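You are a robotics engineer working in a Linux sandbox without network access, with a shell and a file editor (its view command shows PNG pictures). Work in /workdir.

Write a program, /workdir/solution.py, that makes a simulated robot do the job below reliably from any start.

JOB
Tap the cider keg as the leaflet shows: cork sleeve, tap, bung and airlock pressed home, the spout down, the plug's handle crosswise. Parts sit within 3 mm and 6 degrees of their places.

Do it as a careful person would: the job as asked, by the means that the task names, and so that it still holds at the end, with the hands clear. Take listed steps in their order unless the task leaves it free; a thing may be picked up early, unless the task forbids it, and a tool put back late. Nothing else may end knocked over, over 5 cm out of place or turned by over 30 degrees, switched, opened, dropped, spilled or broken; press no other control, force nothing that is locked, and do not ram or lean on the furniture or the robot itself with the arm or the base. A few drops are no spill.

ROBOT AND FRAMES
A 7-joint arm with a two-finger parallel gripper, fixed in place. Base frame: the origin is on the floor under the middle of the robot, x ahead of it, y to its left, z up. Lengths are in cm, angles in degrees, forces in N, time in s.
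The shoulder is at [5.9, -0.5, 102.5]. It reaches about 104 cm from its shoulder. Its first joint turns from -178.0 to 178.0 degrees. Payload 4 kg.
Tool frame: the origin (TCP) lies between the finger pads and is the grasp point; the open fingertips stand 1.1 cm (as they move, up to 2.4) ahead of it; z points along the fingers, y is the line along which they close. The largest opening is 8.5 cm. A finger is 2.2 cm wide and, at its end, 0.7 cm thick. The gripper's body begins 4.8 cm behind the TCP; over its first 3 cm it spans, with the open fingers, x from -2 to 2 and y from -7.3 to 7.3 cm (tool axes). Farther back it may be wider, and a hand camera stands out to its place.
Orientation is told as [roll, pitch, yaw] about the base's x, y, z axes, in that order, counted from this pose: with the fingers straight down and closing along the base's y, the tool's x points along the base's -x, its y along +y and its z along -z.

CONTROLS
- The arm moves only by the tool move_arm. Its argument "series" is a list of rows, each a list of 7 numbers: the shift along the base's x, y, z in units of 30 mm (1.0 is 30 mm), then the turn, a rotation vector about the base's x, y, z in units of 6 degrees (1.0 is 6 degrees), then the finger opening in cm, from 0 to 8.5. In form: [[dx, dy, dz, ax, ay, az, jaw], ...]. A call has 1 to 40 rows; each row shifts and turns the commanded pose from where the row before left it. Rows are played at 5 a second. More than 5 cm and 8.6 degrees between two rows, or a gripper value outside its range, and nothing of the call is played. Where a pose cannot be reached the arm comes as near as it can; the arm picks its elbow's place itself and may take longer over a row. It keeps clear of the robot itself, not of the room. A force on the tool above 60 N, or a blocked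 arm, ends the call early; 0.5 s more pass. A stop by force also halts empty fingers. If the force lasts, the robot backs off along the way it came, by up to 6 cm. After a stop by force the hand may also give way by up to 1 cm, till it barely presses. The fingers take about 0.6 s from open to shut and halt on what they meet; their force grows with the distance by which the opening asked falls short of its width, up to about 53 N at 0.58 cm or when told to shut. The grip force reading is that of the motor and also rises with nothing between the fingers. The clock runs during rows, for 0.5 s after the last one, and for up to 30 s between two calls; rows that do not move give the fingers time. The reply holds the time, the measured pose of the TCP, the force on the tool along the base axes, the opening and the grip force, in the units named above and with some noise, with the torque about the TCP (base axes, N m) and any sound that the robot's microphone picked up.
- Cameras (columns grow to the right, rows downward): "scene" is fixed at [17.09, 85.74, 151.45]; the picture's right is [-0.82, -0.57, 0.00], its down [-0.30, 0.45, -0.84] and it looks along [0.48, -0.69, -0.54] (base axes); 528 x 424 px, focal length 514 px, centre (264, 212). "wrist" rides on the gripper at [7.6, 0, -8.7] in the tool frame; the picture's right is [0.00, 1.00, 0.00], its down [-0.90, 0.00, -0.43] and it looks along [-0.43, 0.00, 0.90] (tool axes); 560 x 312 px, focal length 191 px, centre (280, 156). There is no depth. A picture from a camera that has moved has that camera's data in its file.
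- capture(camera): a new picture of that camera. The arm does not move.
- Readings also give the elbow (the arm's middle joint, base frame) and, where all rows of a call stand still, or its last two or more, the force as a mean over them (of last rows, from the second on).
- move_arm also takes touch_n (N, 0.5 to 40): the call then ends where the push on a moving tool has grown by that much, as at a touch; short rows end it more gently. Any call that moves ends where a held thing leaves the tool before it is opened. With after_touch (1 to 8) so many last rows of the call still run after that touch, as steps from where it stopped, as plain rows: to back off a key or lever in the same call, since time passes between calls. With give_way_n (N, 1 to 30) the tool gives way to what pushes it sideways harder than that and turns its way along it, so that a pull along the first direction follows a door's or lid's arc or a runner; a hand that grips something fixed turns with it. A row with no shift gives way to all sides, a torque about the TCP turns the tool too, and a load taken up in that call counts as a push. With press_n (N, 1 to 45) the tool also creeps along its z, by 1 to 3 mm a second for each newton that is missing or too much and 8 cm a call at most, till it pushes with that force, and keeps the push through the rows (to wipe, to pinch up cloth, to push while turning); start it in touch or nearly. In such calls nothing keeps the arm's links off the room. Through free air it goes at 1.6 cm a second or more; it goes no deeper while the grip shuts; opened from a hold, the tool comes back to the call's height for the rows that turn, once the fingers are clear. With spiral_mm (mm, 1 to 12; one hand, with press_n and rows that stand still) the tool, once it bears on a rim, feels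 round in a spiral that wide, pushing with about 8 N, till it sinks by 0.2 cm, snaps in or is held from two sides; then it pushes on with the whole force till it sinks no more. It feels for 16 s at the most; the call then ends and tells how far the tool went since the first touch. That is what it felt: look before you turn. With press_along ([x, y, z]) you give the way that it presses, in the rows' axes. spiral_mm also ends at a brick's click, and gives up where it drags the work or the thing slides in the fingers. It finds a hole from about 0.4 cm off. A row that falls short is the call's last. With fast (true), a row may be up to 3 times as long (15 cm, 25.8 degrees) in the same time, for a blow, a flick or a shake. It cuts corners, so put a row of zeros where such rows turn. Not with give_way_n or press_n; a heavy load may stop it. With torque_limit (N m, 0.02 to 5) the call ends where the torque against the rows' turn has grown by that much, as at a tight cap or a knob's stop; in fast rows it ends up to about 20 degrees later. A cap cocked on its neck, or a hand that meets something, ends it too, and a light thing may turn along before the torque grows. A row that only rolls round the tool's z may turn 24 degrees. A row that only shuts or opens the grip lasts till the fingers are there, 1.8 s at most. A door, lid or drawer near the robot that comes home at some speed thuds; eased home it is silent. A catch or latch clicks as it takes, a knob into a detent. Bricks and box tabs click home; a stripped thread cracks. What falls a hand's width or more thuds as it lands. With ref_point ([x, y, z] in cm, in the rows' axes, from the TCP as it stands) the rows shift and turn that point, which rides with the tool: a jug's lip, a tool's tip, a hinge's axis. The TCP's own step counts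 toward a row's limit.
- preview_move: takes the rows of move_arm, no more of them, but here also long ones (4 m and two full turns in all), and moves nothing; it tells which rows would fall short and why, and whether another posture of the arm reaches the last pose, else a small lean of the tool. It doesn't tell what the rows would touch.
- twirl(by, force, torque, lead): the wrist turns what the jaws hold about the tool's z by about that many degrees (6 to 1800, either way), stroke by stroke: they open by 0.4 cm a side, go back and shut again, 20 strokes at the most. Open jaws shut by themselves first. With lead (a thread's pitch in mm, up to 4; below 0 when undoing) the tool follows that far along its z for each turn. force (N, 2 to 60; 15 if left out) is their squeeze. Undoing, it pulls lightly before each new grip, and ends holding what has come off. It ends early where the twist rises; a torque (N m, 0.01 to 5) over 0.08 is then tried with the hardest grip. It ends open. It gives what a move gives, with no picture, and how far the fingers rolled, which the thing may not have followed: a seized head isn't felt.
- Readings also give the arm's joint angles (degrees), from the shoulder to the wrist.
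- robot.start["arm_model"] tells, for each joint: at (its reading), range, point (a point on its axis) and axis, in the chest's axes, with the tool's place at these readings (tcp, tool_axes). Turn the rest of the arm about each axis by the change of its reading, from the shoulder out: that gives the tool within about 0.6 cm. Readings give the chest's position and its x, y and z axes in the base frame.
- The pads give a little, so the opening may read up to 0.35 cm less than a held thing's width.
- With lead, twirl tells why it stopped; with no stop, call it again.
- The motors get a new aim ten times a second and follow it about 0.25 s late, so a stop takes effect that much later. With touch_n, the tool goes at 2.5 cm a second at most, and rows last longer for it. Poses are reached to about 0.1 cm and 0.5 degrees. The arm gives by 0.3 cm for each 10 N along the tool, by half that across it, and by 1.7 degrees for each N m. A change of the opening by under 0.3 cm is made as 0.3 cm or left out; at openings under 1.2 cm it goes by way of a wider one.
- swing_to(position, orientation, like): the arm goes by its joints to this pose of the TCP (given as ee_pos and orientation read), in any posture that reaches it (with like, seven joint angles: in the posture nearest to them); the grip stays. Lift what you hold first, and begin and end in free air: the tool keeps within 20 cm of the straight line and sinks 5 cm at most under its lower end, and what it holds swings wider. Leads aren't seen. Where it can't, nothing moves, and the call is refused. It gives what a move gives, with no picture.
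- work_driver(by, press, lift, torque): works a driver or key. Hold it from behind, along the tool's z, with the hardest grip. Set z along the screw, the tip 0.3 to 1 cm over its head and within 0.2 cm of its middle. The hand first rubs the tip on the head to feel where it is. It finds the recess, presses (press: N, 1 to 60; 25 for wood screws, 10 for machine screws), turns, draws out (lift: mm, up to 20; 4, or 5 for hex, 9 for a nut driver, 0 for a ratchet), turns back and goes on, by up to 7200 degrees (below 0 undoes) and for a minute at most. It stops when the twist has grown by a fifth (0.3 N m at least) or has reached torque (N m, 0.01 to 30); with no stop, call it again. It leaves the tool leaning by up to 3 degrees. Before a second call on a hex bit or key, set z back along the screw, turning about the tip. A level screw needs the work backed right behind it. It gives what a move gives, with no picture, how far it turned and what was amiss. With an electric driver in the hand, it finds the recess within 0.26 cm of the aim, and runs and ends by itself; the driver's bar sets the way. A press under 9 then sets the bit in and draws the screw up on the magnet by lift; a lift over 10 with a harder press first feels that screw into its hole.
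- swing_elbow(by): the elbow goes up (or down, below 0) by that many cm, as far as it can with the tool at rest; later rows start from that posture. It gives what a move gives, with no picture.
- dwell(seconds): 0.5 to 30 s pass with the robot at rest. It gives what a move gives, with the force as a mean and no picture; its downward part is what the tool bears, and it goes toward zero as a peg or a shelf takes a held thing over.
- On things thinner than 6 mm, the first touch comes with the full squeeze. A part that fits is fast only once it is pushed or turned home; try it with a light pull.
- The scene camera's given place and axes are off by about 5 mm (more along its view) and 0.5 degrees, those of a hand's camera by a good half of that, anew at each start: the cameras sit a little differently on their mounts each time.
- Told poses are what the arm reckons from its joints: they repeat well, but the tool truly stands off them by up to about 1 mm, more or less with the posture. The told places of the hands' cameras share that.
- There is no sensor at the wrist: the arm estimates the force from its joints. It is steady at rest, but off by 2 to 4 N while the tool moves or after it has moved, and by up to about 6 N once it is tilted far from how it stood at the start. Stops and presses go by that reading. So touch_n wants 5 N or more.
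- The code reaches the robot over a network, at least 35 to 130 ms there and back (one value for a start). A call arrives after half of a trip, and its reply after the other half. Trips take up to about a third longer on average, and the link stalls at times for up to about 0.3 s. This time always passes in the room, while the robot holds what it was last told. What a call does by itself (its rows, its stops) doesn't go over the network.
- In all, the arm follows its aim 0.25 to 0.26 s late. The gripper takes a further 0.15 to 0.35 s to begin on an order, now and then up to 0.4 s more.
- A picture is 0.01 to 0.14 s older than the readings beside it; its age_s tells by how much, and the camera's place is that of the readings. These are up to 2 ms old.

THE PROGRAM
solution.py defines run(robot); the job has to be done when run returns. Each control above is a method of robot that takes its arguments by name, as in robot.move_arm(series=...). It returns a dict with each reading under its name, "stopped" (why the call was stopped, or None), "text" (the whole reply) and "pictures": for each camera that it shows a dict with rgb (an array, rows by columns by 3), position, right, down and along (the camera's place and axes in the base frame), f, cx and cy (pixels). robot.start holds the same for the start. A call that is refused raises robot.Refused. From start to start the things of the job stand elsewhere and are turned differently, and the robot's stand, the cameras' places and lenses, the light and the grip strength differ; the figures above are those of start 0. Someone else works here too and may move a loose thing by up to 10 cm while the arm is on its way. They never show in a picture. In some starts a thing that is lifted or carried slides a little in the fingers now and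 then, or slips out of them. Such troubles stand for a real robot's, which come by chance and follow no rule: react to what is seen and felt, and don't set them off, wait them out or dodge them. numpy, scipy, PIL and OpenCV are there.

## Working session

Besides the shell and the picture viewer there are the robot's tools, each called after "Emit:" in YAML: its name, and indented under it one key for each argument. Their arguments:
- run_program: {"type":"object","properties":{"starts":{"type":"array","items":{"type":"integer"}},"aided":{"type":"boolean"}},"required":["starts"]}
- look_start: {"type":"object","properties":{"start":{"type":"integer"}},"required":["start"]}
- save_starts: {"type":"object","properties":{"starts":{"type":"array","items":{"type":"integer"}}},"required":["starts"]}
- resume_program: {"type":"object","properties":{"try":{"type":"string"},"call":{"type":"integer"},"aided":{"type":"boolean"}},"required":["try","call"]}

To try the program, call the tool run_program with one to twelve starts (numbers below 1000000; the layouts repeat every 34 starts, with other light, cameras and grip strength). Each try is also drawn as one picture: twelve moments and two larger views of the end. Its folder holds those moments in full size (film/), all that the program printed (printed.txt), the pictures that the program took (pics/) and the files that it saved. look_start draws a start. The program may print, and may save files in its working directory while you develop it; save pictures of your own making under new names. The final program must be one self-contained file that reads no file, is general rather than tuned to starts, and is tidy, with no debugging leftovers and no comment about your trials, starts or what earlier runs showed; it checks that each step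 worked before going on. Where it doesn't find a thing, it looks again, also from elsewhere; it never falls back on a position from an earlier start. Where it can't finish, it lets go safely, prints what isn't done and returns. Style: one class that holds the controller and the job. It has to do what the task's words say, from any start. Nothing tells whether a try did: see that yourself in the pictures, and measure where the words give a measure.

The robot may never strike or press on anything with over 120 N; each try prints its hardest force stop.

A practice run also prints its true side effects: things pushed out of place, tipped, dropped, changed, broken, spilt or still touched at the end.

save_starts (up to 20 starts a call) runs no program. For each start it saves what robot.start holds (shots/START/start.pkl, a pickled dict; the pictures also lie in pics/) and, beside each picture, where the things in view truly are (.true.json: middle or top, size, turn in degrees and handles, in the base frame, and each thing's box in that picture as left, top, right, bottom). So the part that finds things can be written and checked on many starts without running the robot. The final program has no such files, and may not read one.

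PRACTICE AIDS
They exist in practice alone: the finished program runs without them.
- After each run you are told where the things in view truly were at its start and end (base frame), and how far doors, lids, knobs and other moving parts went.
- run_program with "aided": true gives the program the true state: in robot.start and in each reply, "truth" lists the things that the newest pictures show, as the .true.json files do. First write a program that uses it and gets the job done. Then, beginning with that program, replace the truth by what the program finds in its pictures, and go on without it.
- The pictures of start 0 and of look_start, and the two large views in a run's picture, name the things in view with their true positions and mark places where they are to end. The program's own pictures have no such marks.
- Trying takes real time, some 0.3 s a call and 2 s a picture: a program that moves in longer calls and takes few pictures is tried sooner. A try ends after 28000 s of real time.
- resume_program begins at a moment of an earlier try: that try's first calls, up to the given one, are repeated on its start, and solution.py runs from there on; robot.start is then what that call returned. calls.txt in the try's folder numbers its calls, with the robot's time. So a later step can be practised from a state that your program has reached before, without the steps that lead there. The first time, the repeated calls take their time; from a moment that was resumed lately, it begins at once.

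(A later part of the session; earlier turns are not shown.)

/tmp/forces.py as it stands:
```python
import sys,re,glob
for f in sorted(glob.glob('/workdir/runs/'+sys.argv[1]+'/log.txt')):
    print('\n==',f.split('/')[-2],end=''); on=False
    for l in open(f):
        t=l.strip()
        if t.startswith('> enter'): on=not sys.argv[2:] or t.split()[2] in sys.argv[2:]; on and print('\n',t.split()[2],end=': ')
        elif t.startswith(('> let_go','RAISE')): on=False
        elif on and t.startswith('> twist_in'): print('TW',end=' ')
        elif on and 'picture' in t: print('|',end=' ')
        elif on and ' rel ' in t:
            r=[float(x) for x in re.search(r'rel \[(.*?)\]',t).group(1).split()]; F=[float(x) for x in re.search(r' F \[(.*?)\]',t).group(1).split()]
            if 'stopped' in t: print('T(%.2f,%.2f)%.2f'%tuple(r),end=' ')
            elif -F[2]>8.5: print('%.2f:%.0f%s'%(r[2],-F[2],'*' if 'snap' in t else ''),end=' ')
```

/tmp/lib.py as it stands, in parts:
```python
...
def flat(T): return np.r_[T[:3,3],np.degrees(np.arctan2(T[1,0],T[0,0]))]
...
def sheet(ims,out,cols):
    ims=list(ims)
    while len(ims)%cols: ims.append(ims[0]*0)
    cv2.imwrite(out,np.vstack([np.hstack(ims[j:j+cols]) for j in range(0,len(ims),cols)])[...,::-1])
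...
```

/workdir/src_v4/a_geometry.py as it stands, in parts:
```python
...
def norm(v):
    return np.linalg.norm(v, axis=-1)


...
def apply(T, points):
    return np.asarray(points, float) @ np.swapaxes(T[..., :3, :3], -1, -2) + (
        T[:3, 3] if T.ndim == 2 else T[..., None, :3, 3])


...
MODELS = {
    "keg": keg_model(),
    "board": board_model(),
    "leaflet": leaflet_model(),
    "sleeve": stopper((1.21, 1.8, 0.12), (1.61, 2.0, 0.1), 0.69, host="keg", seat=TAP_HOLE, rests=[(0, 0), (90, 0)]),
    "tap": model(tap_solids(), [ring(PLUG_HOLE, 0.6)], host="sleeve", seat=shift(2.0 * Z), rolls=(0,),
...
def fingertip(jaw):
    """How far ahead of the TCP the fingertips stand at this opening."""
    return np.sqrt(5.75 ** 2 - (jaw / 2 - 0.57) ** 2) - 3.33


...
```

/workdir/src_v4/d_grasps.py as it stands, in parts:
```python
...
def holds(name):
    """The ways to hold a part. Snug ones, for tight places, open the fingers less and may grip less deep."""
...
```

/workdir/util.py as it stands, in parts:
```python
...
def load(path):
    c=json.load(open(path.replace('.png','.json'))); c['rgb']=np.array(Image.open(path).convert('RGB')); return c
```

Emit:
run_program:
  starts: [51,53,57,62,50,63]
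  aided: true

```text
start 51: the program ran to its end; ended at 641 s after 333 calls; force stops 0; side effects: none; picture: runs/033_start51/film.png
truly, at the start (base frame, cm): tap plug middle [42.3, 56.9, 76.5], turned 91.0 degrees; cork sleeve middle [38.5, 42.5, 76.4], turned -94.0 degrees; wooden tap middle [38.5, 32.5, 78.1], turned -94.0 degrees; wooden bung middle [55.4, 38.9, 75.7], turned 165.0 degrees; white airlock middle [51.9, 50.1, 75.6], turned -44.0 degrees
truly, at the end (base frame, cm): tap plug middle [38.0, 12.9, 85.5], turned -90.0 degrees; cork sleeve middle [43.9, 13.0, 84.0], turned -90.0 degrees; wooden tap middle [38.9, 13.0, 83.5], turned -90.0 degrees; wooden bung middle [54.4, 13.0, 95.9], turned 180.0 degrees; white airlock middle [54.4, 12.9, 99.3], turned -78.0 degrees
solution.py:918: UserWarning: Gimbal lock detected. Setting third angle to zero since it is not possible to uniquely determine all angles.
  if way is not None and all(self.swing_step(posture) for posture in way):
The keg is tapped.

start 53: the program ran to its end; ended at 689 s after 343 calls; force stops 0; side effects: none; picture: runs/033_start53/film.png
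truly, at the start (base frame, cm): tap plug middle [28.5, 40.6, 76.5], turned -71.0 degrees; cork sleeve middle [45.2, 47.2, 76.4], turned -81.0 degrees; wooden tap middle [47.5, 37.5, 78.1], turned -81.0 degrees; wooden bung middle [62.6, 48.2, 75.7], turned -35.0 degrees; white airlock middle [58.7, 39.5, 75.6], turned -174.0 degrees
truly, at the end (base frame, cm): tap plug middle [33.0, 13.0, 85.5], turned 90.0 degrees; cork sleeve middle [38.9, 13.0, 84.0], turned -90.0 degrees; wooden tap middle [33.9, 13.0, 83.5], turned -90.0 degrees; wooden bung middle [49.4, 13.0, 95.9], turned 90.0 degrees; white airlock middle [49.4, 12.9, 99.3], turned -100.0 degrees
The keg is tapped.

start 57: the program ran to its end; ended at 1463 s after 848 calls; force stops 0; side effects: none; picture: runs/033_start57/film.png
truly, at the start (base frame, cm): tap plug middle [59.0, 24.9, 76.5], turned -26.0 degrees; cork sleeve middle [34.2, 34.8, 76.4], turned -82.0 degrees; wooden tap middle [36.3, 25.0, 78.1], turned -82.0 degrees; wooden bung middle [28.9, 15.0, 75.8], turned -26.0 degrees; white airlock middle [55.7, 34.5, 75.6], turned -12.0 degrees; fittings board middle [37.3, 29.2, 75.7], turned -82.0 degrees
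truly, at the end (base frame, cm): tap plug middle [32.9, 8.0, 85.5], turned 90.0 degrees; cork sleeve middle [38.9, 8.0, 84.0], turned -90.0 degrees; wooden tap middle [33.9, 8.0, 83.5], turned -90.0 degrees; wooden bung middle [49.7, 7.4, 96.8], turned -125.0 degrees; white airlock middle [55.7, 34.5, 75.6], turned -12.0 degrees; fittings board middle [37.3, 29.3, 75.7], turned -83.0 degrees
Not done: bung, airlock: the bung is not to be seen.

start 62: the program ran to its end; ended at 658 s after 344 calls; force stops 0; side effects: none; picture: runs/033_start62/film.png
truly, at the start (base frame, cm): tap plug middle [81.4, 8.2, 76.5], turned -80.0 degrees; cork sleeve middle [70.3, 5.4, 76.4], turned -139.0 degrees; wooden tap middle [63.2, -1.7, 78.1], turned -139.0 degrees; wooden bung middle [58.1, -10.0, 75.8], turned -2.0 degrees; white airlock middle [64.3, 14.3, 75.6], turned 111.0 degrees
truly, at the end (base frame, cm): tap plug middle [39.6, -7.0, 85.5], turned -135.0 degrees; cork sleeve middle [43.7, -11.2, 84.0], turned -135.0 degrees; wooden tap middle [40.2, -7.7, 83.5], turned -135.0 degrees; wooden bung middle [51.2, -18.7, 95.9], turned 45.0 degrees; white airlock middle [51.2, -18.7, 99.3], turned -174.0 degrees
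The keg is tapped.

start 50: the program ran to its end; ended at 1170 s after 570 calls; force stops 0; side effects: none; picture: runs/033_start50/film.png
truly, at the start (base frame, cm): tap plug middle [46.0, 69.2, 76.5], turned 58.0 degrees; cork sleeve middle [43.3, 58.0, 76.4], turned -85.0 degrees; wooden tap middle [45.0, 48.1, 78.1], turned -85.0 degrees; wooden bung middle [32.5, 55.7, 75.7], turned 141.0 degrees; white airlock middle [63.6, 51.5, 75.6], turned 94.0 degrees
truly, at the end (base frame, cm): tap plug middle [38.0, 28.0, 85.4], turned 93.0 degrees; cork sleeve middle [43.9, 28.0, 84.0], turned -90.0 degrees; wooden tap middle [38.9, 28.0, 83.5], turned -90.0 degrees; wooden bung middle [54.4, 28.0, 95.8], turned 0.0 degrees; white airlock middle [54.4, 28.1, 99.3], turned -150.0 degrees
The keg is tapped.

start 63: the program ran to its end; ended at 774 s after 388 calls; force stops 0; side effects: none; picture: runs/033_start63/film.png
truly, at the start (base frame, cm): tap plug middle [52.2, 2.7, 76.5], turned 155.0 degrees; cork sleeve middle [48.5, 24.6, 76.4], turned -39.0 degrees; wooden tap middle [56.7, 18.9, 78.1], turned -39.0 degrees; wooden bung middle [42.1, 27.1, 75.7], turned 157.0 degrees; white airlock middle [69.1, 17.9, 75.6], turned -8.0 degrees
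truly, at the end (base frame, cm): tap plug middle [60.1, -6.4, 85.5], turned 135.0 degrees; cork sleeve middle [64.2, -2.2, 84.0], turned -45.0 degrees; wooden tap middle [60.8, -5.7, 83.5], turned -45.0 degrees; wooden bung middle [71.7, 5.2, 95.9], turned -135.0 degrees; white airlock middle [71.7, 5.2, 99.3], turned -59.0 degrees
The keg is tapped.
```

```bash
cd /tmp; python brief.py '033_*' | cut -c1-220; python forces.py '033_*' | cut -c1-400
```

```text
===== 033_start50
fit sleeve @23 t35 | w3.2 o4.6 c2.2 z [ 0.27 -0.09 -0.96]  
fit tap @69 t149 | w2.6 o4.0 c0.4 z [ 0.26  0.03 -0.96]  
fit plug @104 t225 | w1.1 o2.5 c2.0 z [ 0.14  0.22 -0.97] rests 37 [0. 0. 1.] 
   < pick False cpu 0.3
   > find plug @119 t256 | w1.1 o2.5 c2.0 z [ 0.14  0.21 -0.97] rests 37 [0. 0. 1.] 
   < pick False cpu 0.1
   > find plug @144 t311 | w1.1 o2.5 c2.0 z [ 0.14  0.21 -0.97] rests 37 [0. 0. 1.] 
   < pick False cpu 0.1
   > find plug @167 t351 | w1.1 o2.5 c2.0 z [ 0.13  0.23 -0.96] rests 37 [0. 0. 1.] 
   < pick False cpu 0.9
   > find plug @191 t397 | w1.1 o2.5 c2.0 z [ 0.13  0.23 -0.97] rests 37 [0. 0. 1.] 
   < pick False cpu 0.1
   > find plug @215 t448 | w1.1 o2.5 c2.0 z [ 0.12  0.22 -0.97] rests 37 [0. 0. 1.] 
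   < pick False cpu 1.0
   > find plug @242 t503 | w1.1 o2.5 c2.0 z [ 0.11  0.23 -0.97] rests 37 [0. 0. 1.] 
   < pick False cpu 0.1
   > find plug @268 t556 | w1.1 o2.5 c2.4 z [ 0.45  0.74 -0.5 ] rests 37 [0. 0. 1.] 
   > lay_down @290 t601
   RAISE the plug could not be taken
   > start_afresh @307 t631 | w4.0 o5.3 c0.0 z [-0.04 -0.03 -1.  ]  
fit bung @381 t770 | w4.0 o5.4 c2.6 z [-0.01  0.01 -1.  ]  
fit airlock @452 t913 | w3.3 o4.7 c0.4 z [ 0.28 -0.01 -0.96]  
   refusal: it found no way there; nothing moved
   refusal: it found no way there; nothing moved
   refusal: it found no way there; nothing moved
   refusal: it found no way there; nothing moved
end ['> withdraw @562 t1149']

===== 033_start51
fit sleeve @22 t29 | w3.2 o4.6 c2.2 z [ 0.25  0.01 -0.97]  
     #34 w0.00 f [ 1.  -1.4 -3.7] stopped in row 4: the held thing left the tool; th
   RAISE the sleeve has slipped out of the fingers
   > find sleeve @34 t76 | w3.2 o4.6 c2.2 z [ 0.25  0.07 -0.97]  
fit tap @82 t163 | w2.6 o4.0 c2.3 z [ 0.01  0.01 -1.  ]  
fit plug @125 t250 | w4.0 o5.3 c0.0 z [ 0.01  0.01 -1.  ]  
fit bung @176 t343 | w4.0 o5.4 c2.6 z [ 0.05 -0.01 -1.  ]  
fit airlock @248 t480 | w3.3 o4.7 c0.2 z [ 0.05  0.01 -1.  ]  
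end ['> withdraw @327 t626']

===== 033_start53
   refusal: it found no way there; nothing moved
fit sleeve @28 t46 | w3.2 o4.6 c2.2 z [ 0.23  0.04 -0.97]  
fit tap @64 t137 | w2.6 o4.0 c2.3 z [ 0. -0. -1.]  
   refusal: it found no way there; nothing moved
fit plug @105 t224 | w4.0 o5.3 c0.0 z [-0.    0.01 -1.  ]  
     #117 w2.24 f [0.4 0.3 0. ] stopped in row 6: the held thing left the tool; th
   RAISE the plug has slipped out of the fingers
   > find plug @117 t250 | w4.0 o5.3 c0.0 z [-0.02 -0.01 -1.  ]  
fit bung @164 t344 | w4.0 o5.4 c2.7 z [ 0.06  0.27 -0.96]  
fit airlock @239 t478 | w7.4 o8.1 c7.1 z [ 0.01  0.03 -1.  ] rests 13 [ 0.89 -0.45  0.  ] 
   > lay_down @253 t522 | w3.3 o4.7 c0.2 z [-0.23  0.12 -0.97]  
end ['> withdraw @339 t679']

===== 033_start57
fit sleeve @23 t34 | w3.2 o4.6 c2.2 z [ 0.26 -0.04 -0.96]  
     #34 w0.00 f [-0.1 -0.5  1.1] stopped in row 3: the held thing left the tool; th
   RAISE the sleeve has slipped out of the fingers
   > find sleeve @34 t79 | w3.2 o4.6 c2.2 z [ 0.26 -0.02 -0.96]  
fit tap @89 t180 | w2.6 o4.0 c2.3 z [-0.    0.01 -1.  ]  
fit plug @123 t254 | w4.0 o5.3 c0.0 z [ 0.01  0.   -1.  ]  
   in hand plug shift [ 0.03 -0.36  0.04] turn [-0. -0. -0.] err [-0.2   0.23 -0.03]
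fit bung @171 t336 | w4.0 o5.4 c0.7 z [-0.1  -0.23 -0.97] rests 16 [-0.8  0.6  0. ] 
   > lay_down @184 t365 | w4.0 o5.4 c2.2 z [ 0.21 -0.16 -0.97]  
   in hand bung shift [-0.01 -0.14  0.56] turn [-0.01 -7.2  -0.  ] err [0.14 0.09 0.31]
   RAISE the arm has fallen short
   > start_afresh @260 t483
   > find bung @287 t520
   RAISE the bung is not to be seen
   > start_afresh @353 t635
   > find bung @379 t681
   RAISE the bung is not to be seen
   > start_afresh @431 t777
   > find bung @452 t810
   RAISE the bung is not to be seen
   > start_afresh @515 t909
   > find bung @537 t943
   refusal: it found no way there; nothing moved
   RAISE the bung is not to be seen
   > start_afresh @589 t1033
   > find bung @609 t1065
   refusal: it found no way there; nothing moved
   refusal: it found no way there; nothing moved
   RAISE the bung is not to be seen
   > start_afresh @679 t1188
   > find bung @702 t1225
   RAISE the bung is not to be seen
   > start_afresh @755 t1309
   > find bung @778 t1344
   RAISE the bung is not to be seen
end ['> withdraw @843 t1451']

===== 033_start62
fit sleeve @26 t50 | w3.2 o4.6 c2.2 z [ 0.1  -0.23 -0.97]  
fit tap @70 t153 | w2.6 o4.0 c0.4 z [ 0.17 -0.2  -0.96]  
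   refusal: it found no way there; nothing moved
fit plug @109 t234 | w4.0 o5.3 c0.0 z [ 0.24  0.04 -0.97]  
fit bung @152 t306 | w4.0 o5.4 c1.3 z [-0.3  -0.48 -0.82] rests 16 [-0.44  0.9   0.  ] 
   > lay_down @166 t337 | w4.0 o5.4 c3.1 z [ 0.21 -0.44 -0.87]  
   in hand bung shift [ 0.45  0.05 -0.02] turn [ 0.  0. -0.] err [-0.21 -0.23 -0.01]
fit airlock @253 t485 | w3.3 o4.7 c0.4 z [ 0.42  0.21 -0.88]  
   refusal: it found no way there; nothing moved
end ['> withdraw @340 t650']

===== 033_start63
fit sleeve @28 t52 | w3.2 o4.6 c2.2 z [ 0.09  0.24 -0.97]  
fit tap @72 t156 | w2.6 o4.0 c0.4 z [ 0.16  0.2  -0.97]  
fit plug @106 t226 | w4.0 o5.3 c0.0 z [ 0.12  0.23 -0.97]  
fit bung @146 t296 | w4.0 o5.4 c2.7 z [ 0.26 -0.03 -0.97]  
fit airlock @236 t463
   RAISE the hand cannot get at the airlock
   > start_afresh @236 t463
   RAISE the hand cannot get at the airlock
   > start_afresh @262 t515 | w3.3 o4.0 c6.0 z [ 0.13 -0.25 -0.96]  
end ['> withdraw @383 t764']

== 033_start50
 sleeve: | 0.20:9 0.19:12 0.18:14 0.17:19 0.07:22* 
 tap: | T(-0.01,-0.06)0.05 
 plug: | T(-0.01,0.06)0.86 0.81:10 0.47:11 0.09:10 0.09:19 0.07:27 0.01:32 -0.05:37 
 bung: | T(0.03,-0.01)0.57 TW 0.57:14 0.57:19 0.55:24 0.45:28 0.37:32 0.31:35 
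 airlock: | 0.05:13 0.05:15 0.05:18 0.04:22 0.04:24 -0.05:28* 
== 033_start51
 sleeve: | T(-0.07,0.17)-0.07 -0.13:10 -0.14:14 -0.15:17 -0.23:20* 
 tap: | T(0.05,0.20)1.00 
 plug: | T(0.04,0.14)1.47 1.43:15 1.07:17 0.70:18 0.28:18 -0.05:17 -0.21:23 -0.23:33 -0.26:37 
 bung: | | T(0.27,-0.25)-0.02 TW T(0.05,-0.06)1.13 0.80:9 0.79:15 0.54:17 0.53:23 0.43:27 0.38:32 0.26:35 
 airlock: | T(-0.13,-0.07)0.39 0.37:10 0.37:14 0.34:16 0.32:18 0.21:21* 
== 033_start53
 sleeve: | T(0.07,0.00)0.00 
 tap: | T(0.02,-0.08)0.14 
 plug: | T(0.02,0.41)0.53 0.50:16 0.48:26 0.45:36 
 bung: | T(-0.15,-0.18)-0.02 TW T(-0.13,0.22)1.27 1.24:16 1.24:23 1.13:28 0.56:25 0.50:30 0.36:34 -0.43:27 
 airlock: | T(-0.11,-0.04)0.53 0.47:9 0.46:13 0.44:17 0.42:21 0.34:23* 0.35:10 
== 033_start57
 sleeve: | T(-0.15,-0.07)0.00 -0.10:14 -0.13:18 -0.22:21* -0.22:11 
 tap: | T(0.10,-0.03)0.06 
 plug: | T(-0.03,0.33)1.91 1.77:13 1.35:13 1.00:14 0.58:13 0.31:15 0.29:28 0.18:36 
 bung: | T(-0.09,-0.73)0.17 TW T(0.01,0.09)0.60 0.38:11 0.24:13 T(-0.06,-0.19)0.47 0.45:9 0.34:10 T(-0.00,-0.41)0.59 0.59:9 0.54:13 0.50:16 0.47:18 0.28:18 -0.12:14 -0.20:15 -0.21:19 -0.20:23 -0.21:26 -0.23:30 -0.30:33 
== 033_start62
 sleeve: | T(0.12,0.07)0.29 0.20:10 0.20:15 0.20:18 0.19:22 0.09:24* 
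 tap: | T(0.05,-0.02)0.10 
 plug: | T(0.06,-0.03)0.18 0.12:16 0.10:24 0.08:30 0.07:36 
 bung: | T(-0.03,-0.58)0.78 TW 0.82:9 0.77:12 0.56:11 0.23:11 T(0.07,-0.47)1.05 0.90:11 0.91:15 0.90:19 0.89:22 0.87:26 0.83:30 0.80:31 
 airlock: | T(0.08,-0.08)0.10 0.06:12 0.05:17 0.04:20 0.04:26 0.03:29 -0.05:35* 
== 033_start63
 sleeve: | -0.01:10 -0.01:11 -0.02:13 -0.02:15 -0.01:18 -0.02:22 -0.03:24 -0.13:26* 
 tap: | T(-0.01,-0.07)0.06 
 plug: | T(-0.01,0.07)-0.01 -0.03:10 -0.04:15 -0.04:19 -0.06:25 -0.06:30 -0.09:35 
 bung: | TW T(0.08,0.00)0.44 T(0.04,-0.17)1.33 1.32:11 1.32:14 1.31:18 1.22:21 1.16:25 1.14:28 0.49:25 0.49:30 0.42:32 0.29:33 
 airlock: | T(0.21,0.09)0.05 0.03:11 0.02:13 0.02:15 0.02:17 0.04:19 0.03:22 -0.08:24* 
```

```bash
cd /workdir/runs; awk '/> enter bung/{p=1} p{print} /> survey/{if(p) exit}' 033_start57/log.txt | cut -c1-200 | sed 's/^ *//' | head -90
```

```text
> enter bung @209 t411
> bring @209 t411
< bring <[ 0. -0.  0.] z[0. 0. 1.] y[-1.  0.  0.]> cpu 0.2
#217 [ 47.87   6.56 101.41] w3.68 rel [-0.03  0.04  3.14] F [1.51 2.69 1.3 ]   
#218 picture wrist no 32
in hand bung shift [0.03 0.07 0.07] turn [-0.  0.  0.] None err [-0.11 -0.26 -0.12]
#219 [ 47.84   6.47 100.46] w3.68 rel [-0.09  0.02  2.13] F [1.81 2.39 1.5 ]   
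#220 [47.83  5.45 98.31] w3.68 rel [-0.09 -0.73  0.17] F [ 1.91  3.61 -6.77] stopped in row 3: it sank and bears again, or is h  
#221 [47.82  5.78 98.64] w3.68 rel [-0.09 -0.04  0.26] F [ 3.42  4.19 -3.2 ]   
> twist_in bung @221 t440
> push @221 t440
> ease @221 t440
#222 [47.89  5.85 99.64] w3.68 rel [0.01 0.01 1.26] F [1.21 3.   0.3 ]   
#223 [48.59  5.62 99.66] w3.68 rel [-0.01  0.06  1.28] F [1.81 1.79 0.9 ]   
#224 [48.62  5.63 98.97] w3.68 rel [0.01 0.09 0.6 ] F [2.61 1.89 0.8 ] stopped in row 5: the force on the tool changed by  
> push @224 t445
#225 [48.64  5.62 98.96] w3.68 rel [0.02 0.09 0.6 ] F [ 2.22  3.99 -6.5 ]   
#226 [48.61  5.5  98.84] w3.68 rel [-0.01 -0.03  0.48] F [ 2.62  4.29 -8.5 ]   
#227 [48.57  5.42 98.72] w3.68 rel [-0.03 -0.1   0.38] F [  1.91   3.49 -10.9 ]   
#228 [48.55  5.32 98.58] w3.68 rel [-0.06 -0.19  0.24] F [  3.92   5.08 -13.1 ]   
> ease @228 t448
#229 [48.55  5.34 98.6 ] w3.68 rel [-0.07 -0.19  0.24] F [ 2.31  1.79 -4.  ]   
#230 [48.53  5.32 99.58] w3.68 rel [-0.09 -0.23  1.2 ] F [2.21 2.09 1.5 ]   
#231 [49.35  5.27 99.55] w3.68 rel [-0.05 -0.24  1.16] F [ 0.8 -0.4  2.2]   
#232 [49.34  5.32 98.85] w3.68 rel [-0.06 -0.19  0.47] F [ 0.4 -0.1  0.8] stopped in row 5: the force on the tool changed by  
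> push @232 t453
#233 [49.35  5.29 98.82] w3.68 rel [-0.05 -0.2   0.46] F [ 0.9  1.1 -5.1]   
#234 [49.35  5.27 98.8 ] w3.68 rel [-0.05 -0.21  0.45] F [ 1.01  1.8  -9.3 ]   
#235 [49.35  5.17 98.68] w3.68 rel [-0.04 -0.3   0.34] F [  0.61   2.1  -10.4 ]   
> ease @235 t456
#236 [49.35  5.18 98.7 ] w3.68 rel [-0.04 -0.31  0.34] F [-0.7 -0.1 -2.7]   
#237 [49.36  5.14 99.59] w3.68 rel [-0.03 -0.37  1.2 ] F [0.91 1.3  1.4 ]   
#238 [50.16  5.35 99.6 ] w3.68 rel [-0.   -0.36  1.21] F [0.1 0.4 0.5]   
#239 [50.27  5.34 98.57] w3.68 rel [ 0.11 -0.35  0.2 ] F [-3.29  1.31 -2.8 ]   
> push @239 t461
> ease @239 t461
#240 [50.14  5.38 99.62] w3.68 rel [-0.04 -0.33  1.24] F [ 1.2 -1.1  0.7]   
#241 [50.76  5.76 99.53] w3.68 rel [-0.07 -0.38  1.14] F [-0.  -0.8  1.4]   
#242 [50.83  5.72 98.97] w3.68 rel [-0.   -0.41  0.59] F [-0.1 -0.9  0.9] stopped in row 5: the force on the tool changed by  
> push @242 t465
#243 [50.84  5.71 98.96] w3.68 rel [ 0.01 -0.41  0.59] F [-1.4   0.91 -4.9 ]   
#244 [50.85  5.7  98.95] w3.68 rel [ 0.01 -0.41  0.59] F [-1.6   1.21 -8.9 ]   
#245 [50.88  5.67 98.88] w3.68 rel [ 0.03 -0.42  0.54] F [ -1.1  -0.6 -13.3]   
#246 [50.91  5.65 98.84] w3.68 rel [ 0.05 -0.45  0.5 ] F [ -1.1   0.2 -16. ]   
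#247 [50.95  5.63 98.81] w3.68 rel [ 0.09 -0.47  0.47] F [ -1.3    0.41 -17.9 ]   
> push @247 t469
#248 [51.04  5.52 98.62] w3.72 rel [ 0.18 -0.58  0.28] F [ -2.49   1.31 -17.8 ]   
#249 [51.29  5.34 98.23] w3.72 rel [ 0.45 -0.76 -0.12] F [ -5.69   2.12 -13.9 ]   
#250 [51.33  5.31 98.15] w3.72 rel [ 0.48 -0.79 -0.2 ] F [  0.3  -1.1 -14.7]   
#251 [51.33  5.3  98.14] w3.72 rel [ 0.48 -0.8  -0.21] F [ -0.3   0.6 -18.7]   
#252 [51.33  5.3  98.14] w3.72 rel [ 0.48 -0.79 -0.2 ] F [ -0.2   0.9 -22.6]   
#253 [51.33  5.28 98.12] w3.68 rel [ 0.48 -0.8  -0.21] F [  1.1  -0.  -26.3]   
#254 [51.32  5.27 98.1 ] w3.68 rel [ 0.47 -0.81 -0.23] F [  0.21   1.6  -30.4 ]   
#255 [51.3   5.22 98.03] w3.72 rel [ 0.46 -0.85 -0.3 ] F [ -0.7   0.1 -32.6]   
> ease @255 t475
#256 [51.3   5.27 98.07] w3.72 rel [ 0.46 -0.85 -0.3 ] F [-3.41 -2.39 -3.8 ]   
> let_go @256 t477
#257 [51.31  5.29 98.06] w5.36 f [ 0.2   1.62 -0.16]   
#258 [54.1   1.13 99.77] w5.36 f [-1.7  0.9  0. ]   
#259 [54.15  1.1  99.97] w5.40 f [-1.3  0.9  0.2]   
#260 [54.15  1.12 99.93] w5.40 f [-1.3  1.   0.2]   
RAISE the arm has fallen short
RAISE the arm has fallen short
> start_afresh @260 t483
> back_off @260 t483
> ease @260 t483
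#261 [52.83  2.1  98.91] w5.40 f [-0.4 -0.4  0.5]   
#262 [53.86  0.51 99.68] w5.36 f [-0.4  0.1  0.5]   
> survey @262 t486
```

```bash
cd /workdir/runs; awk '/> fit plug/{p=1} p{print} /@167/{if(p) exit}' 033_start50/log.txt | cut -c1-200 | sed 's/^ *//' | head -60; cat /tmp/show.py
```

```text
> fit plug @104 t225
> put_in plug @104 t225
> fetch plug @104 t225
#105 picture scene no 16
plan plug w1.1 o2.5 c2.0 z [ 0.14  0.22 -0.97] rests 37 [0. 0. 1.] cpu 7
> pick plug @105 t225
#112 picture wrist no 17
#113 [44.96 67.46 84.86] w2.43 f [-0.14 -0.14  0.58]   
#114 [45.61 68.25 80.95] w2.43 f [-1.4 -0.3  1.4]   
#115 [45.85 68.65 79.08] w2.43 f [-2.9  1.1  1.1]   
#116 [45.8  68.69 79.  ] w1.89 f [-2.51  1.08  1.43]   
#117 [45.8  68.69 79.02] w1.89 f [-2.46  1.15  1.46]   
#118 [45.8  68.69 79.02] w2.51 f [-2.44  1.17  1.41]   
#119 [44.94 67.43 84.94] w2.51 f [-2.   0.2 -2.9]   
< pick False cpu 0.3
> find plug @119 t256
#120 [44.95 67.4  84.85] w8.53 f [-1.25  0.24 -2.48]   
#129 picture wrist no 18
#130 picture scene no 19
> search_part plug @130 t280
< search_part (<[45.98 69.04 76.6 ] z[0.01 0.   1.  ] y[-0.85  0.53  0.  ]>, 0.75) cpu 2.5
#133 picture wrist no 20
#134 picture scene no 21
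> search_part plug @134 t287
< search_part (<[46.04 69.   76.5 ] z[0.   0.01 1.  ] y[-0.85  0.53 -0.  ]>, 0.80) cpu 3.8
#135 picture scene no 22
plan plug w1.1 o2.5 c2.0 z [ 0.14  0.21 -0.97] rests 37 [0. 0. 1.] cpu 6
> pick plug @135 t287
#137 picture wrist no 23
#138 [45.11 67.5  84.87] w2.43 f [-0.06 -0.18 -0.99]   
#139 [45.6  68.42 81.03] w2.43 f [-1.4 -1.  -1.1]   
#140 [45.96 68.76 79.09] w2.43 f [-2.  -0.7  0.5]   
#141 [45.95 68.75 79.08] w1.89 f [-2.09 -0.66  0.27]   
#142 [45.95 68.75 79.08] w1.89 f [-2.1  -0.65  0.3 ]   
#143 [45.95 68.75 79.08] w2.43 f [-2.11 -0.63  0.28]   
#144 [45.21 67.55 84.95] w2.43 f [-1.8  1.1 -0.6]   
< pick False cpu 0.1
> find plug @144 t311
#145 [45.17 67.52 84.9 ] w8.53 f [-2.06  1.01 -0.68]   
#149 picture wrist no 24
#150 picture scene no 25
> search_part plug @150 t317
< search_part (<[46.02 69.01 76.59] z[0.01 0.   1.  ] y[-0.84  0.54  0.01]>, 0.73) cpu 2.6
#153 picture wrist no 26
#154 picture scene no 27
> search_part plug @154 t324
< search_part (<[46.1  68.96 76.47] z[-0.    0.01  1.  ] y[-0.85  0.53 -0.01]>, 0.77) cpu 3.8
#155 picture scene no 28
plan plug w1.1 o2.5 c2.0 z [ 0.14  0.21 -0.97] rests 37 [0. 0. 1.] cpu 6
> pick plug @155 t324
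#159 picture wrist no 29
#160 [45.11 67.49 84.86] w2.48 f [-1.58  0.95 -0.09]   
#161 [45.7  68.44 80.92] w2.48 f [-3.2 -0.4 -0.4]   
#162 [46.03 68.75 79.2 ] w2.48 f [-2.   0.3  0.9]   
#163 [45.94 68.8  79.  ] w2.48 f [-2.3  0.3  0.1]   
#164 [45.94 68.79 79.01] w1.89 f [-2.12  0.38  0.25]   
#165 [45.93 68.79 79.01] w1.89 f [-2.04  0.38  0.4 ]   
#166 [45.93 68.79 79.01] w2.43 f [-2.16  0.38  0.2 ]   
#167 [45.2  67.53 84.87] w2.43 f [-0.8 -0.1 -2.2]   
< pick False cpu 0.1
from lib import *
# usage: show.py run name idx... : crops around the named thing, raw on top, with fit below
A=pickle.load(open(f'/workdir/runs/{sys.argv[1]}/all.pkl','rb')); name=sys.argv[2]; top=[];bot=[]
for j in map(int,sys.argv[3:]):
    s=A['shots'][j]; nx=A['shots'][j+1] if j+1<len(A['shots']) else dict(places=A['places'],held=None)
    v=new_view(s['camera'],s['picture'],s['tool'],s['width']); pl={**A["shots"][j-3]["places"],**s["places"]} if j>8 else dict(s["places"])
    if s['held'] and nx['held']==s['held']: pl[s['held']]=s['tool']@nx['in_hand']
    eye=v.told@s['mounts'][v.camera]; c=apply(inverse(eye)@pl[name],MODELS[name].middle); p=project(v,c)
    r=max(18,int((MODELS[name].radius+1.5)*v.f/c[2])); k=300/(2*r)
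    M=np.array([[k,0,150-k*p[0]],[0,k,150-k*p[1]]]); im=cv2.warpAffine(s['picture']['rgb'],M,(300,300),flags=cv2.INTER_CUBIC); top.append(im.copy())
    for n in pl:
        f=edge_errors(v,eye,n,pl,1.5)
        if f:
            for q,o,w in zip(f.pixels,f.offset,f.weight): cv2.circle(im,tuple(np.round(M@np.r_[q,1]).astype(int)),1,(0,255,255) if abs(o)<.9 and w>.3 else (255,0,255),-1)
    cv2.putText(im,str(j),(4,14),0,.5,(255,255,0)); bot.append(im)
sheet(top+bot,'/tmp/o.png',len(top))
```

```bash
cd /workdir/runs; awk '/> fit bung/{p=1} p{print} /> enter bung/{if(p) exit}' 033_start57/log.txt | cut -c1-200 | sed 's/^ *//' | grep -v '^#.* f \[' ; cd /tmp; python - <<'EOF'
from lib import *
A=pickle.load(open('/workdir/runs/033_start57/all.pkl','rb'))
for j,s in enumerate(A['shots'][26:42],26):
    t=[x for x in s['truth'] if 'bung' in x['name']]
    print(j,s['call'],s['camera'],s['held'],t and (t[0]['centre'],t[0].get('tilt'),t[0].get('turn')), np.degrees(s['joints']).round(0) if s['held'] else '')
ims=[cv2.resize(A['shots'][j]['picture']['rgb'],(700,390)) for j in (30,31,32,37)]
sheet(ims,'/tmp/o.png',2)
EOF
```

```text
> fit bung @171 t336
> put_in bung @171 t336
> fetch bung @171 t336
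#172 picture scene no 26
plan bung w4.0 o5.4 c0.7 z [-0.1  -0.23 -0.97] rests 16 [-0.8  0.6  0. ] cpu 10
> pick bung @172 t336
#177 picture wrist no 27
#184 picture wrist no 28
in hand bung shift [ 0.02 -0.28  0.02] turn [-0. -0.  0.] None err [-0.15  0.43  0.13]
< pick True cpu 0.4
> lay_down @184 t365
> bring @184 t365
< bring <[ 0. -0. -0.] z[-0. -0.  1.] y[-0.  1.  0.]> cpu 2.0
#194 picture wrist no 29
in hand bung shift [-0.07  0.12 -0.04] turn [-0.  0.  0.] None err [0.29 0.03 0.11]
> ease @196 t384
> let_go @196 t384
plan bung w4.0 o5.4 c2.2 z [ 0.21 -0.16 -0.97] rests 0 [] cpu 6
> pick bung @198 t388
#202 picture wrist no 30
#209 picture wrist no 31
in hand bung shift [-0.01 -0.14  0.56] turn [-0.01 -7.2  -0.  ] None err [0.14 0.09 0.31]
< pick True cpu 1.8
> enter bung @209 t411
26 172 scene None ([28.9, 15.0, 75.8], 90, None) 
27 177 wrist None ([28.9, 15.0, 75.8], 90, None) 
28 184 wrist bung ([29.2, 16.5, 81.6], 90, None) [ 41.  27.  -2. 122.  10.  45.  15.]
29 194 wrist bung ([47.1, -31.6, 78.9], 89, None) [-37.  53.   1.  71.  -1.  71.   1.]
30 202 wrist None ([47.2, -31.5, 75.8], 90, None) 
31 209 wrist bung ([46.1, -30.5, 81.0], 83, None) [-18.  32.  27. 113. -36.  26.  34.]
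32 218 wrist bung ([49.2, 8.4, 99.1], 0, None) [-70.  32. -48. 130. -75.  46. -33.]
33 264 scene None ([49.7, 7.4, 96.8], 40, None) 
34 270 wrist None ([49.7, 7.4, 96.8], 40, None) 
35 274 wrist None ([49.7, 7.4, 96.8], 40, None) 
36 278 wrist None ([49.7, 7.4, 96.8], 40, None) 
37 286 wrist None ([49.7, 7.4, 96.8], 40, None) 
38 287 scene None ([49.7, 7.4, 96.8], 40, None) 
39 292 wrist None ([49.7, 7.4, 96.8], 40, None) 
40 293 scene None ([49.7, 7.4, 96.8], 40, None) 
41 298 wrist None ([49.7, 7.4, 96.8], 40, None) 
```

View /tmp/o.png

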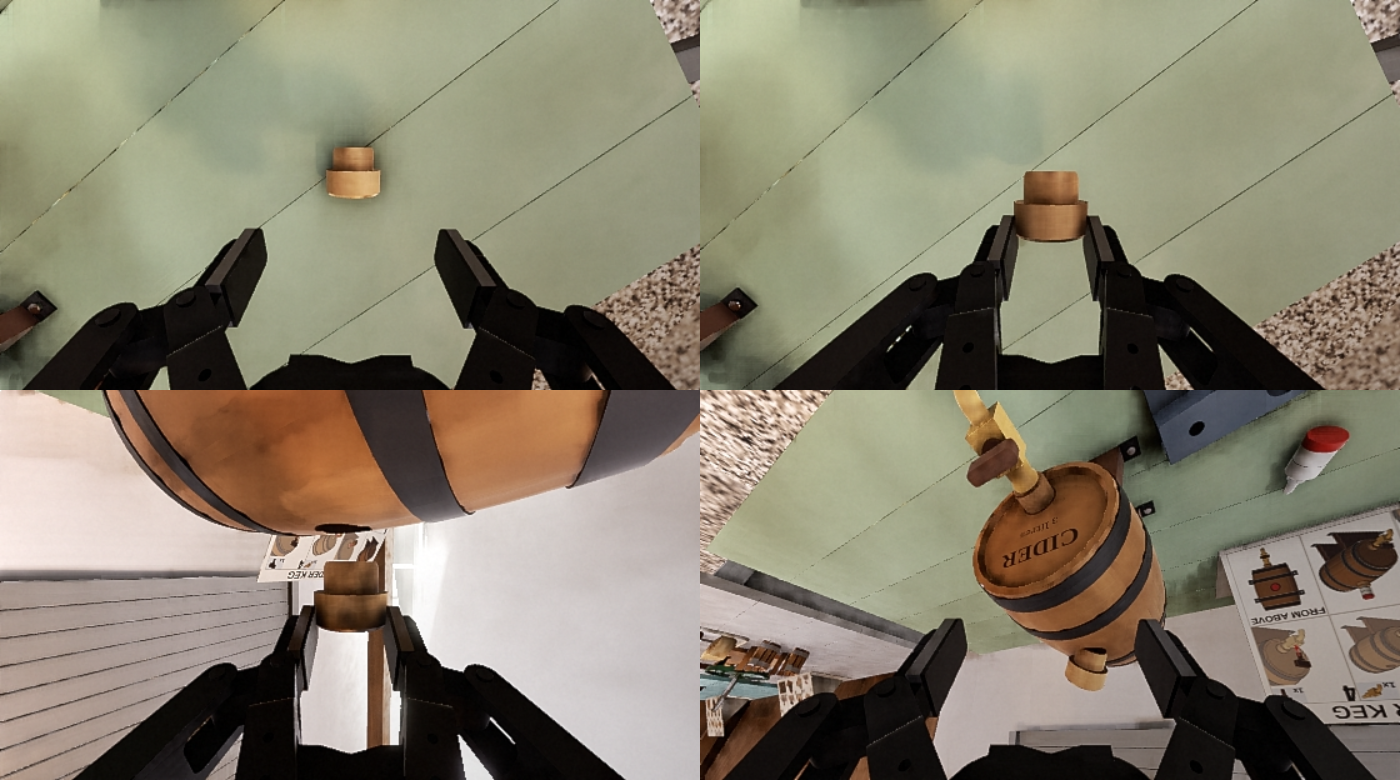

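```bash
cd /tmp; python - <<'EOF'
from lib import *
A=pickle.load(open('/workdir/runs/033_start63/all.pkl','rb'))
for j,s in enumerate(A['shots']):
    t=[x for x in s['truth'] if 'airlock' in x['name']]
    if 'airlock' in s['places'] and t and j>24: print(j,s['call'],s['camera'],s['held'],t[0]['centre'],apply(s['places']['airlock'],MODELS['airlock'].middle),s['places']['airlock'][:3,2],flat(s['places']['keg']),flat(s['places']['board']))
ims=[cv2.resize(A['shots'][j]['picture']['rgb'],(700,390)) for j in (1,2,3,4)]
sheet(ims,'/tmp/o.png',2)
EOF
```

```text
25 210 wrist None [69.1, 17.9, 75.6] [69.08 17.79 75.62] [0.08 1.   0.03] [71.65  5.19 74.   45.07] [54.57 22.51 74.   50.76]
26 232 wrist None [69.1, 17.9, 75.6] [69.08 17.79 75.62] [0.08 1.   0.03] [71.65  5.19 74.   45.07] [54.57 22.51 74.   50.76]
27 236 wrist None [69.1, 17.9, 75.6] [69.08 17.79 75.62] [0.08 1.   0.03] [71.65  5.19 74.   45.07] [54.57 22.51 74.   50.76]
28 238 scene None [69.1, 17.9, 75.6] [69.08 17.79 75.62] [0.08 1.   0.03] [71.65  5.19 74.   45.07] [54.57 22.51 74.   50.76]
29 246 wrist None [69.1, 17.9, 75.6] [69.08 17.79 75.62] [0.08 1.   0.03] [71.65  5.19 74.   45.07] [54.57 22.51 74.   50.76]
30 251 wrist None [69.1, 17.9, 75.6] [69.08 17.79 75.62] [0.08 1.   0.03] [71.65  5.19 74.   45.07] [54.57 22.51 74.   50.76]
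31 256 wrist None [69.1, 17.9, 75.6] [69.08 17.79 75.62] [0.08 1.   0.03] [71.65  5.19 74.   45.07] [54.57 22.51 74.   50.76]
32 261 wrist None [69.1, 17.9, 75.6] [69.08 17.79 75.62] [0.08 1.   0.03] [71.65  5.19 74.   45.07] [54.57 22.51 74.   50.76]
33 262 scene None [69.1, 17.9, 75.6] [69.08 17.79 75.62] [0.08 1.   0.03] [71.65  5.19 74.   45.07] [54.57 22.51 74.   50.76]
34 264 scene None [69.1, 17.9, 75.6] [69.02 17.74 75.61] [0.09 1.   0.02] [71.63  5.14 74.   44.97] [54.61 22.41 74.   50.98]
35 271 wrist None [69.1, 17.9, 75.6] [69.02 17.74 75.61] [0.09 1.   0.02] [71.63  5.14 74.   44.97] [54.61 22.41 74.   50.98]
36 279 wrist None [69.1, 17.9, 75.6] [69.02 17.74 75.61] [0.09 1.   0.02] [71.63  5.14 74.   44.97] [54.61 22.41 74.   50.98]
37 284 wrist None [69.1, 17.9, 75.6] [69.02 17.74 75.61] [0.09 1.   0.02] [71.63  5.14 74.   44.97] [54.61 22.41 74.   50.98]
38 289 wrist None [69.1, 17.9, 75.6] [69.02 17.74 75.61] [0.09 1.   0.02] [71.63  5.14 74.   44.97] [54.61 22.41 74.   50.98]
39 290 scene None [69.1, 17.9, 75.6] [69.02 17.74 75.61] [0.09 1.   0.02] [71.63  5.14 74.   44.97] [54.61 22.41 74.   50.98]
40 296 wrist None [69.1, 17.9, 75.6] [69.08 17.75 75.61] [0.09 1.   0.02] [71.67  5.16 74.   44.98] [54.67 22.46 74.   50.88]
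41 303 wrist airlock [68.3, 19.4, 81.4] [68.19 19.16 81.4 ] [0.09 1.   0.02] [71.67  5.16 74.   44.98] [54.67 22.46 74.   50.88]
42 311 wrist airlock [71.7, 4.7, 102.9] [ 71.68   5.06 102.8 ] [ 0. -0.  1.] [71.67  5.16 74.   44.98] [54.67 22.46 74.   50.88]
43 333 wrist None [71.7, 5.2, 99.3] [71.66  5.23 99.26] [-0. -0.  1.] [71.67  5.16 74.   44.98] [54.67 22.46 74.   50.88]
44 343 wrist None [71.7, 5.2, 99.3] [71.66  5.23 99.26] [-0. -0.  1.] [71.67  5.16 74.   44.98] [54.67 22.46 74.   50.88]
45 353 wrist None [71.7, 5.2, 99.3] [71.67  5.16 99.34] [0. 0. 1.] [71.67  5.16 74.   44.98] [54.67 22.46 74.   50.88]
46 363 wrist None [71.7, 5.2, 99.3] [71.67  5.16 99.34] [0. 0. 1.] [71.67  5.16 74.   44.98] [54.67 22.46 74.   50.88]
47 368 wrist None [71.7, 5.2, 99.3] [71.67  5.16 99.34] [0. 0. 1.] [71.67  5.16 74.   44.98] [54.67 22.46 74.   50.88]
48 373 wrist None [71.7, 5.2, 99.3] [71.67  5.16 99.34] [0. 0. 1.] [71.67  5.16 74.   44.98] [54.67 22.46 74.   50.88]
49 378 wrist None [71.7, 5.2, 99.3] [71.67  5.16 99.34] [0. 0. 1.] [71.67  5.16 74.   44.98] [54.67 22.46 74.   50.88]
50 383 wrist None [71.7, 5.2, 99.3] [71.67  5.16 99.34] [0. 0. 1.] [71.67  5.16 74.   44.98] [54.67 22.46 74.   50.88]
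```

View /tmp/o.png

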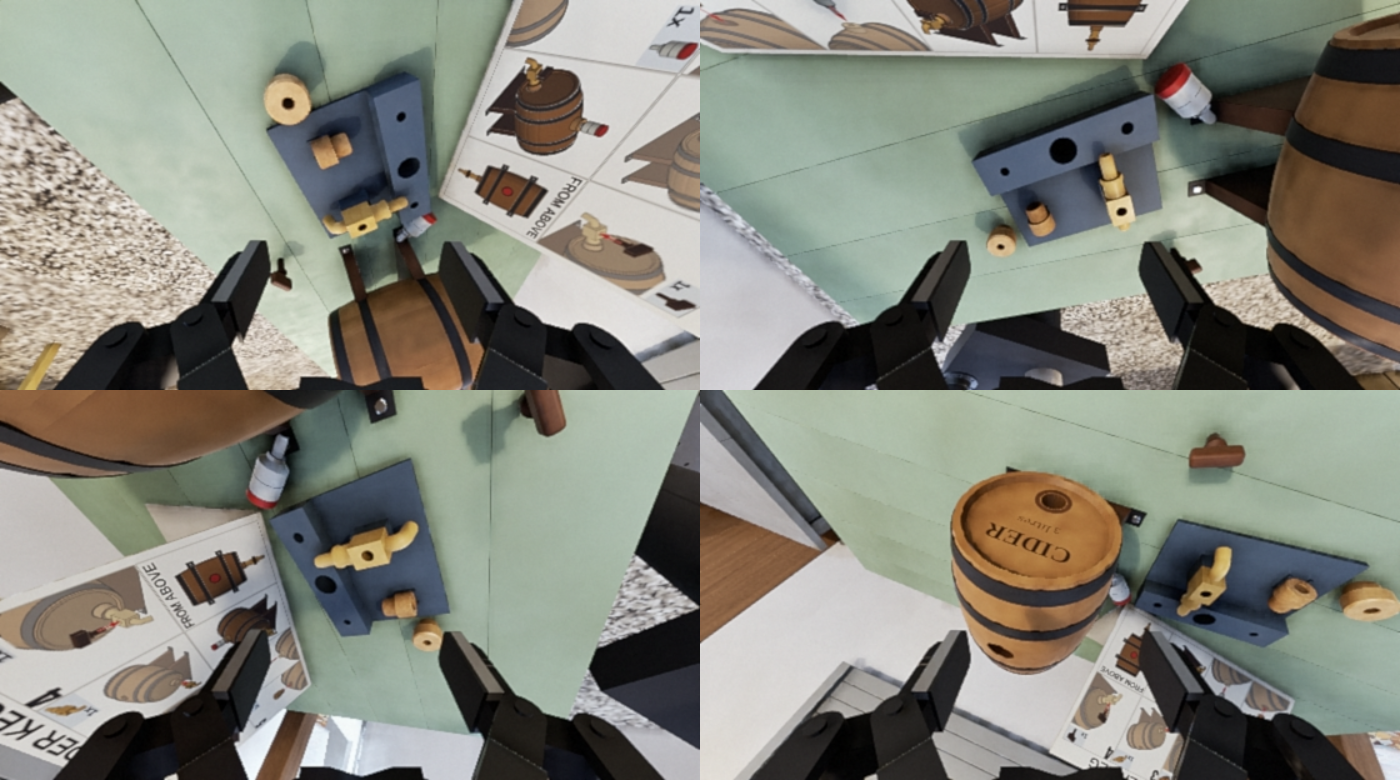

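```bash
cd /tmp; cat > t_firm.py <<'EOF'
from lib import *
for f in sorted(glob.glob('/workdir/runs/'+sys.argv[1]+'/all.pkl')):
    A=pickle.load(open(f,'rb')); S=A['shots']; o=[]
    for j,s in enumerate(S[:-1]):
        n=s['held']
        if not n or MODELS[n].host not in s['places']: continue
        seat=s['places'][MODELS[n].host]@MODELS[n].seat
        if norm((s['places'][n]-seat)[:3,3])>6: continue
        roll,w,low,high,sp=MODELS[n].holds[0]; ih=s['in_hand']
        L=apply(ih,np.linspace(low,high,30)[:,None]*Z); ins=(np.abs(L[:,0])<1.1)
        g=(ins&(L[:,2]<fingertip(w)-.15)).mean()*(high-low); d=(fingertip(w)-L[ins,2]).max() if ins.any() else -9
        o.append('%s l%.0f g%.1f d%.1f'%(n[:3],np.degrees(np.arccos(-ih[2,2])),g,d))
    print(f.split('/')[-2],' | '.join(o))
EOF
python t_firm.py '0[23][367]_*'
```

```text
026_start0 sle l70 g1.0 d0.6 | tap l74 g2.0 d0.7 | plu l15 g1.8 d2.0 | bun l1 g0.7 d0.8 | air l73 g2.3 d0.8
026_start1 sle l72 g0.8 d0.4 | tap l90 g1.0 d0.3 | plu l0 g1.8 d2.3 | plu l1 g1.7 d1.9 | plu l0 g1.7 d1.9 | plu l0 g1.7 d1.9 | plu l0 g1.7 d1.9 | plu l1 g1.7 d1.9 | plu l1 g1.7 d1.9 | plu l1 g1.7 d1.9 | plu l0 g1.8 d2.0 | plu l1 g1.7 d1.9 | plu l0 g1.7 d1.9 | plu l1 g1.7 d1.9 | plu l1 g1.7 d1.9 | plu l1 g1.7 d1.9 | plu l1 g1.7 d1.9 | plu l1 g1.7 d1.9 | plu l1 g1.8 d2.3 | plu l1 g1.8 d2.5 | plu l1 g1.8 d2.3 | plu l1 g1.8 d2.3 | plu l0 g1.8 d2.4 | plu l1 g1.8 d2.3 | bun l1 g0.6 d0.8 | air l74 g2.3 d0.8
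026_start41 sle l72 g0.5 d0.3 | tap l90 g0.0 d0.0 | plu l93 g0.0 d-0.1 | plu l92 g0.0 d-0.4 | plu l90 g0.0 d-0.4 | plu l90 g0.0 d-0.4 | plu l89 g0.0 d-0.4 | plu l90 g0.0 d-0.4 | plu l90 g0.0 d-0.4 | plu l89 g0.0 d-0.4 | plu l89 g0.0 d-0.4 | plu l89 g0.0 d-0.4 | plu l89 g0.0 d-0.4 | plu l90 g0.0 d-0.4 | plu l90 g0.0 d-0.4 | plu l90 g0.0 d-0.4 | plu l91 g0.0 d-0.4 | plu l90 g0.0 d-0.4 | plu l90 g0.0 d-0.4 | plu l0 g1.8 d2.5 | plu l1 g1.8 d2.6 | plu l1 g1.8 d2.6 | bun l1 g0.8 d1.0 | air l48 g1.6 d1.1
026_start42 sle l71 g0.8 d0.4 | tap l90 g1.0 d0.2 | plu l1 g1.8 d2.4 | bun l1 g0.6 d0.8 | air l90 g2.1 d0.7 | air l87 g2.1 d0.6 | air l86 g2.1 d0.7 | air l87 g2.1 d0.6
027_start36 sle l74 g0.0 d-0.0 | tap l74 g0.8 d0.4 | plu l15 g1.8 d2.0 | bun l1 g0.8 d1.0 | bun l0 g1.4 d1.5 | bun l2 g1.4 d1.5 | bun l3 g1.4 d1.6 | bun l3 g1.5 d1.6 | bun l3 g1.5 d1.7 | bun l4 g1.4 d1.6 | bun l3 g1.5 d1.6 | bun l3 g1.4 d1.6 | bun l3 g1.5 d1.6 | bun l3 g1.5 d1.7 | bun l3 g1.5 d1.7 | bun l3 g1.5 d1.7 | bun l3 g1.4 d1.6 | bun l3 g1.5 d1.6 | bun l3 g1.5 d1.6 | bun l2 g1.5 d1.6 | bun l5 g0.8 d0.9 | air l88 g2.1 d0.3 | air l83 g0.0 d-0.1 | air l84 g0.0 d-0.1 | air l83 g0.0 d-0.2 | air l83 g0.0 d-0.1 | air l84 g0.0 d-0.0
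027_start39 sle l73 g0.0 d0.1 | tap l75 g1.3 d0.5 | plu l16 g1.8 d3.0 | bun l62 g0.3 d0.3 | air l106 g2.3 d0.8
027_start45 sle l71 g1.3 d0.6 | tap l91 g1.1 d0.4 | plu l1 g1.8 d2.3 | plu l0 g1.7 d1.9 | plu l1 g1.7 d1.9 | plu l1 g1.6 d1.8 | bun l2 g0.5 d0.7 | air l92 g1.3 d0.5 | air l87 g1.3 d0.4 | air l90 g1.3 d0.3 | air l97 g1.0 d0.5
027_start50 sle l72 g0.8 d0.4 | tap l75 g1.8 d0.6 | plu l92 g1.8 d0.5 | plu l86 g1.5 d0.7 | plu l85 g1.7 d0.5 | bun l3 g0.9 d1.0 | air l105 g2.1 d0.8
027_start51 sle l80 g0.0 d-0.0 | tap l89 g0.0 d-0.1 | plu l1 g1.8 d2.9 | plu l3 g1.8 d2.9
027_start52 sle l72 g1.1 d0.6 | tap l75 g2.0 d0.7 | plu l14 g1.8 d2.3 | bun l1 g0.7 d0.9 | air l89 g1.3 d0.5
027_start53 
027_start56 sle l74 g0.0 d0.1 | tap l89 g0.0 d0.0 | plu l1 g1.8 d2.6 | bun l0 g0.6 d0.7 | air l83 g1.0 d0.3
027_start57 sle l76 g1.0 d0.6
027_start58 sle l72 g0.7 d0.4 | tap l75 g2.2 d0.7 | plu l15 g1.8 d2.2 | bun l2 g0.8 d0.9 | air l73 g2.3 d0.9
027_start62 sle l71 g1.1 d0.5 | tap l74 g1.8 d0.6 | plu l14 g1.8 d2.5
027_start63 sle l75 g0.0 d0.1 | sle l76 g0.0 d0.1 | sle l76 g0.0 d0.1 | sle l76 g0.0 d0.1 | sle l76 g0.0 d0.1 | tap l76 g1.7 d0.6 | plu l14 g1.8 d2.4 | bun l62 g0.2 d0.2 | air l74 g0.6 d0.3
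033_start50 sle l75 g1.1 d0.5 | tap l75 g1.9 d0.7 | plu l0 g1.8 d2.4 | bun l0 g0.9 d1.0 | air l105 g2.3 d0.8
033_start51 sle l75 g1.0 d0.4 | tap l90 g1.2 d0.5 | plu l0 g1.8 d2.2 | bun lnan g0.5 d0.6 | bun lnan g0.5 d0.7 | air l90 g2.1 d0.9
033_start53 sle l75 g1.1 d0.5 | tap l90 g1.1 d0.5 | plu l0 g1.8 d2.4 | bun l15 g0.7 d0.8 | air l75 g2.3 d1.0
033_start57 sle l75 g1.1 d0.5 | tap l90 g1.1 d0.5 | plu l0 g1.8 d2.2 | bun l68 g0.0 d0.1
033_start62 sle l75 g1.2 d0.5 | tap l75 g2.0 d0.8 | plu l15 g1.8 d2.2 | bun l60 g0.7 d0.5 | air l60 g1.7 d1.0
033_start63 sle l75 g1.1 d0.5 | tap l75 g2.0 d0.8 | plu l15 g1.8 d2.7 | bun l15 g0.8 d0.9 | air l75 g0.7 d0.3/tmp/t_firm.py:12: RuntimeWarning: invalid value encountered in arccos
  o.append('%s l%.0f g%.1f d%.1f'%(n[:3],np.degrees(np.arccos(-ih[2,2])),g,d))
```

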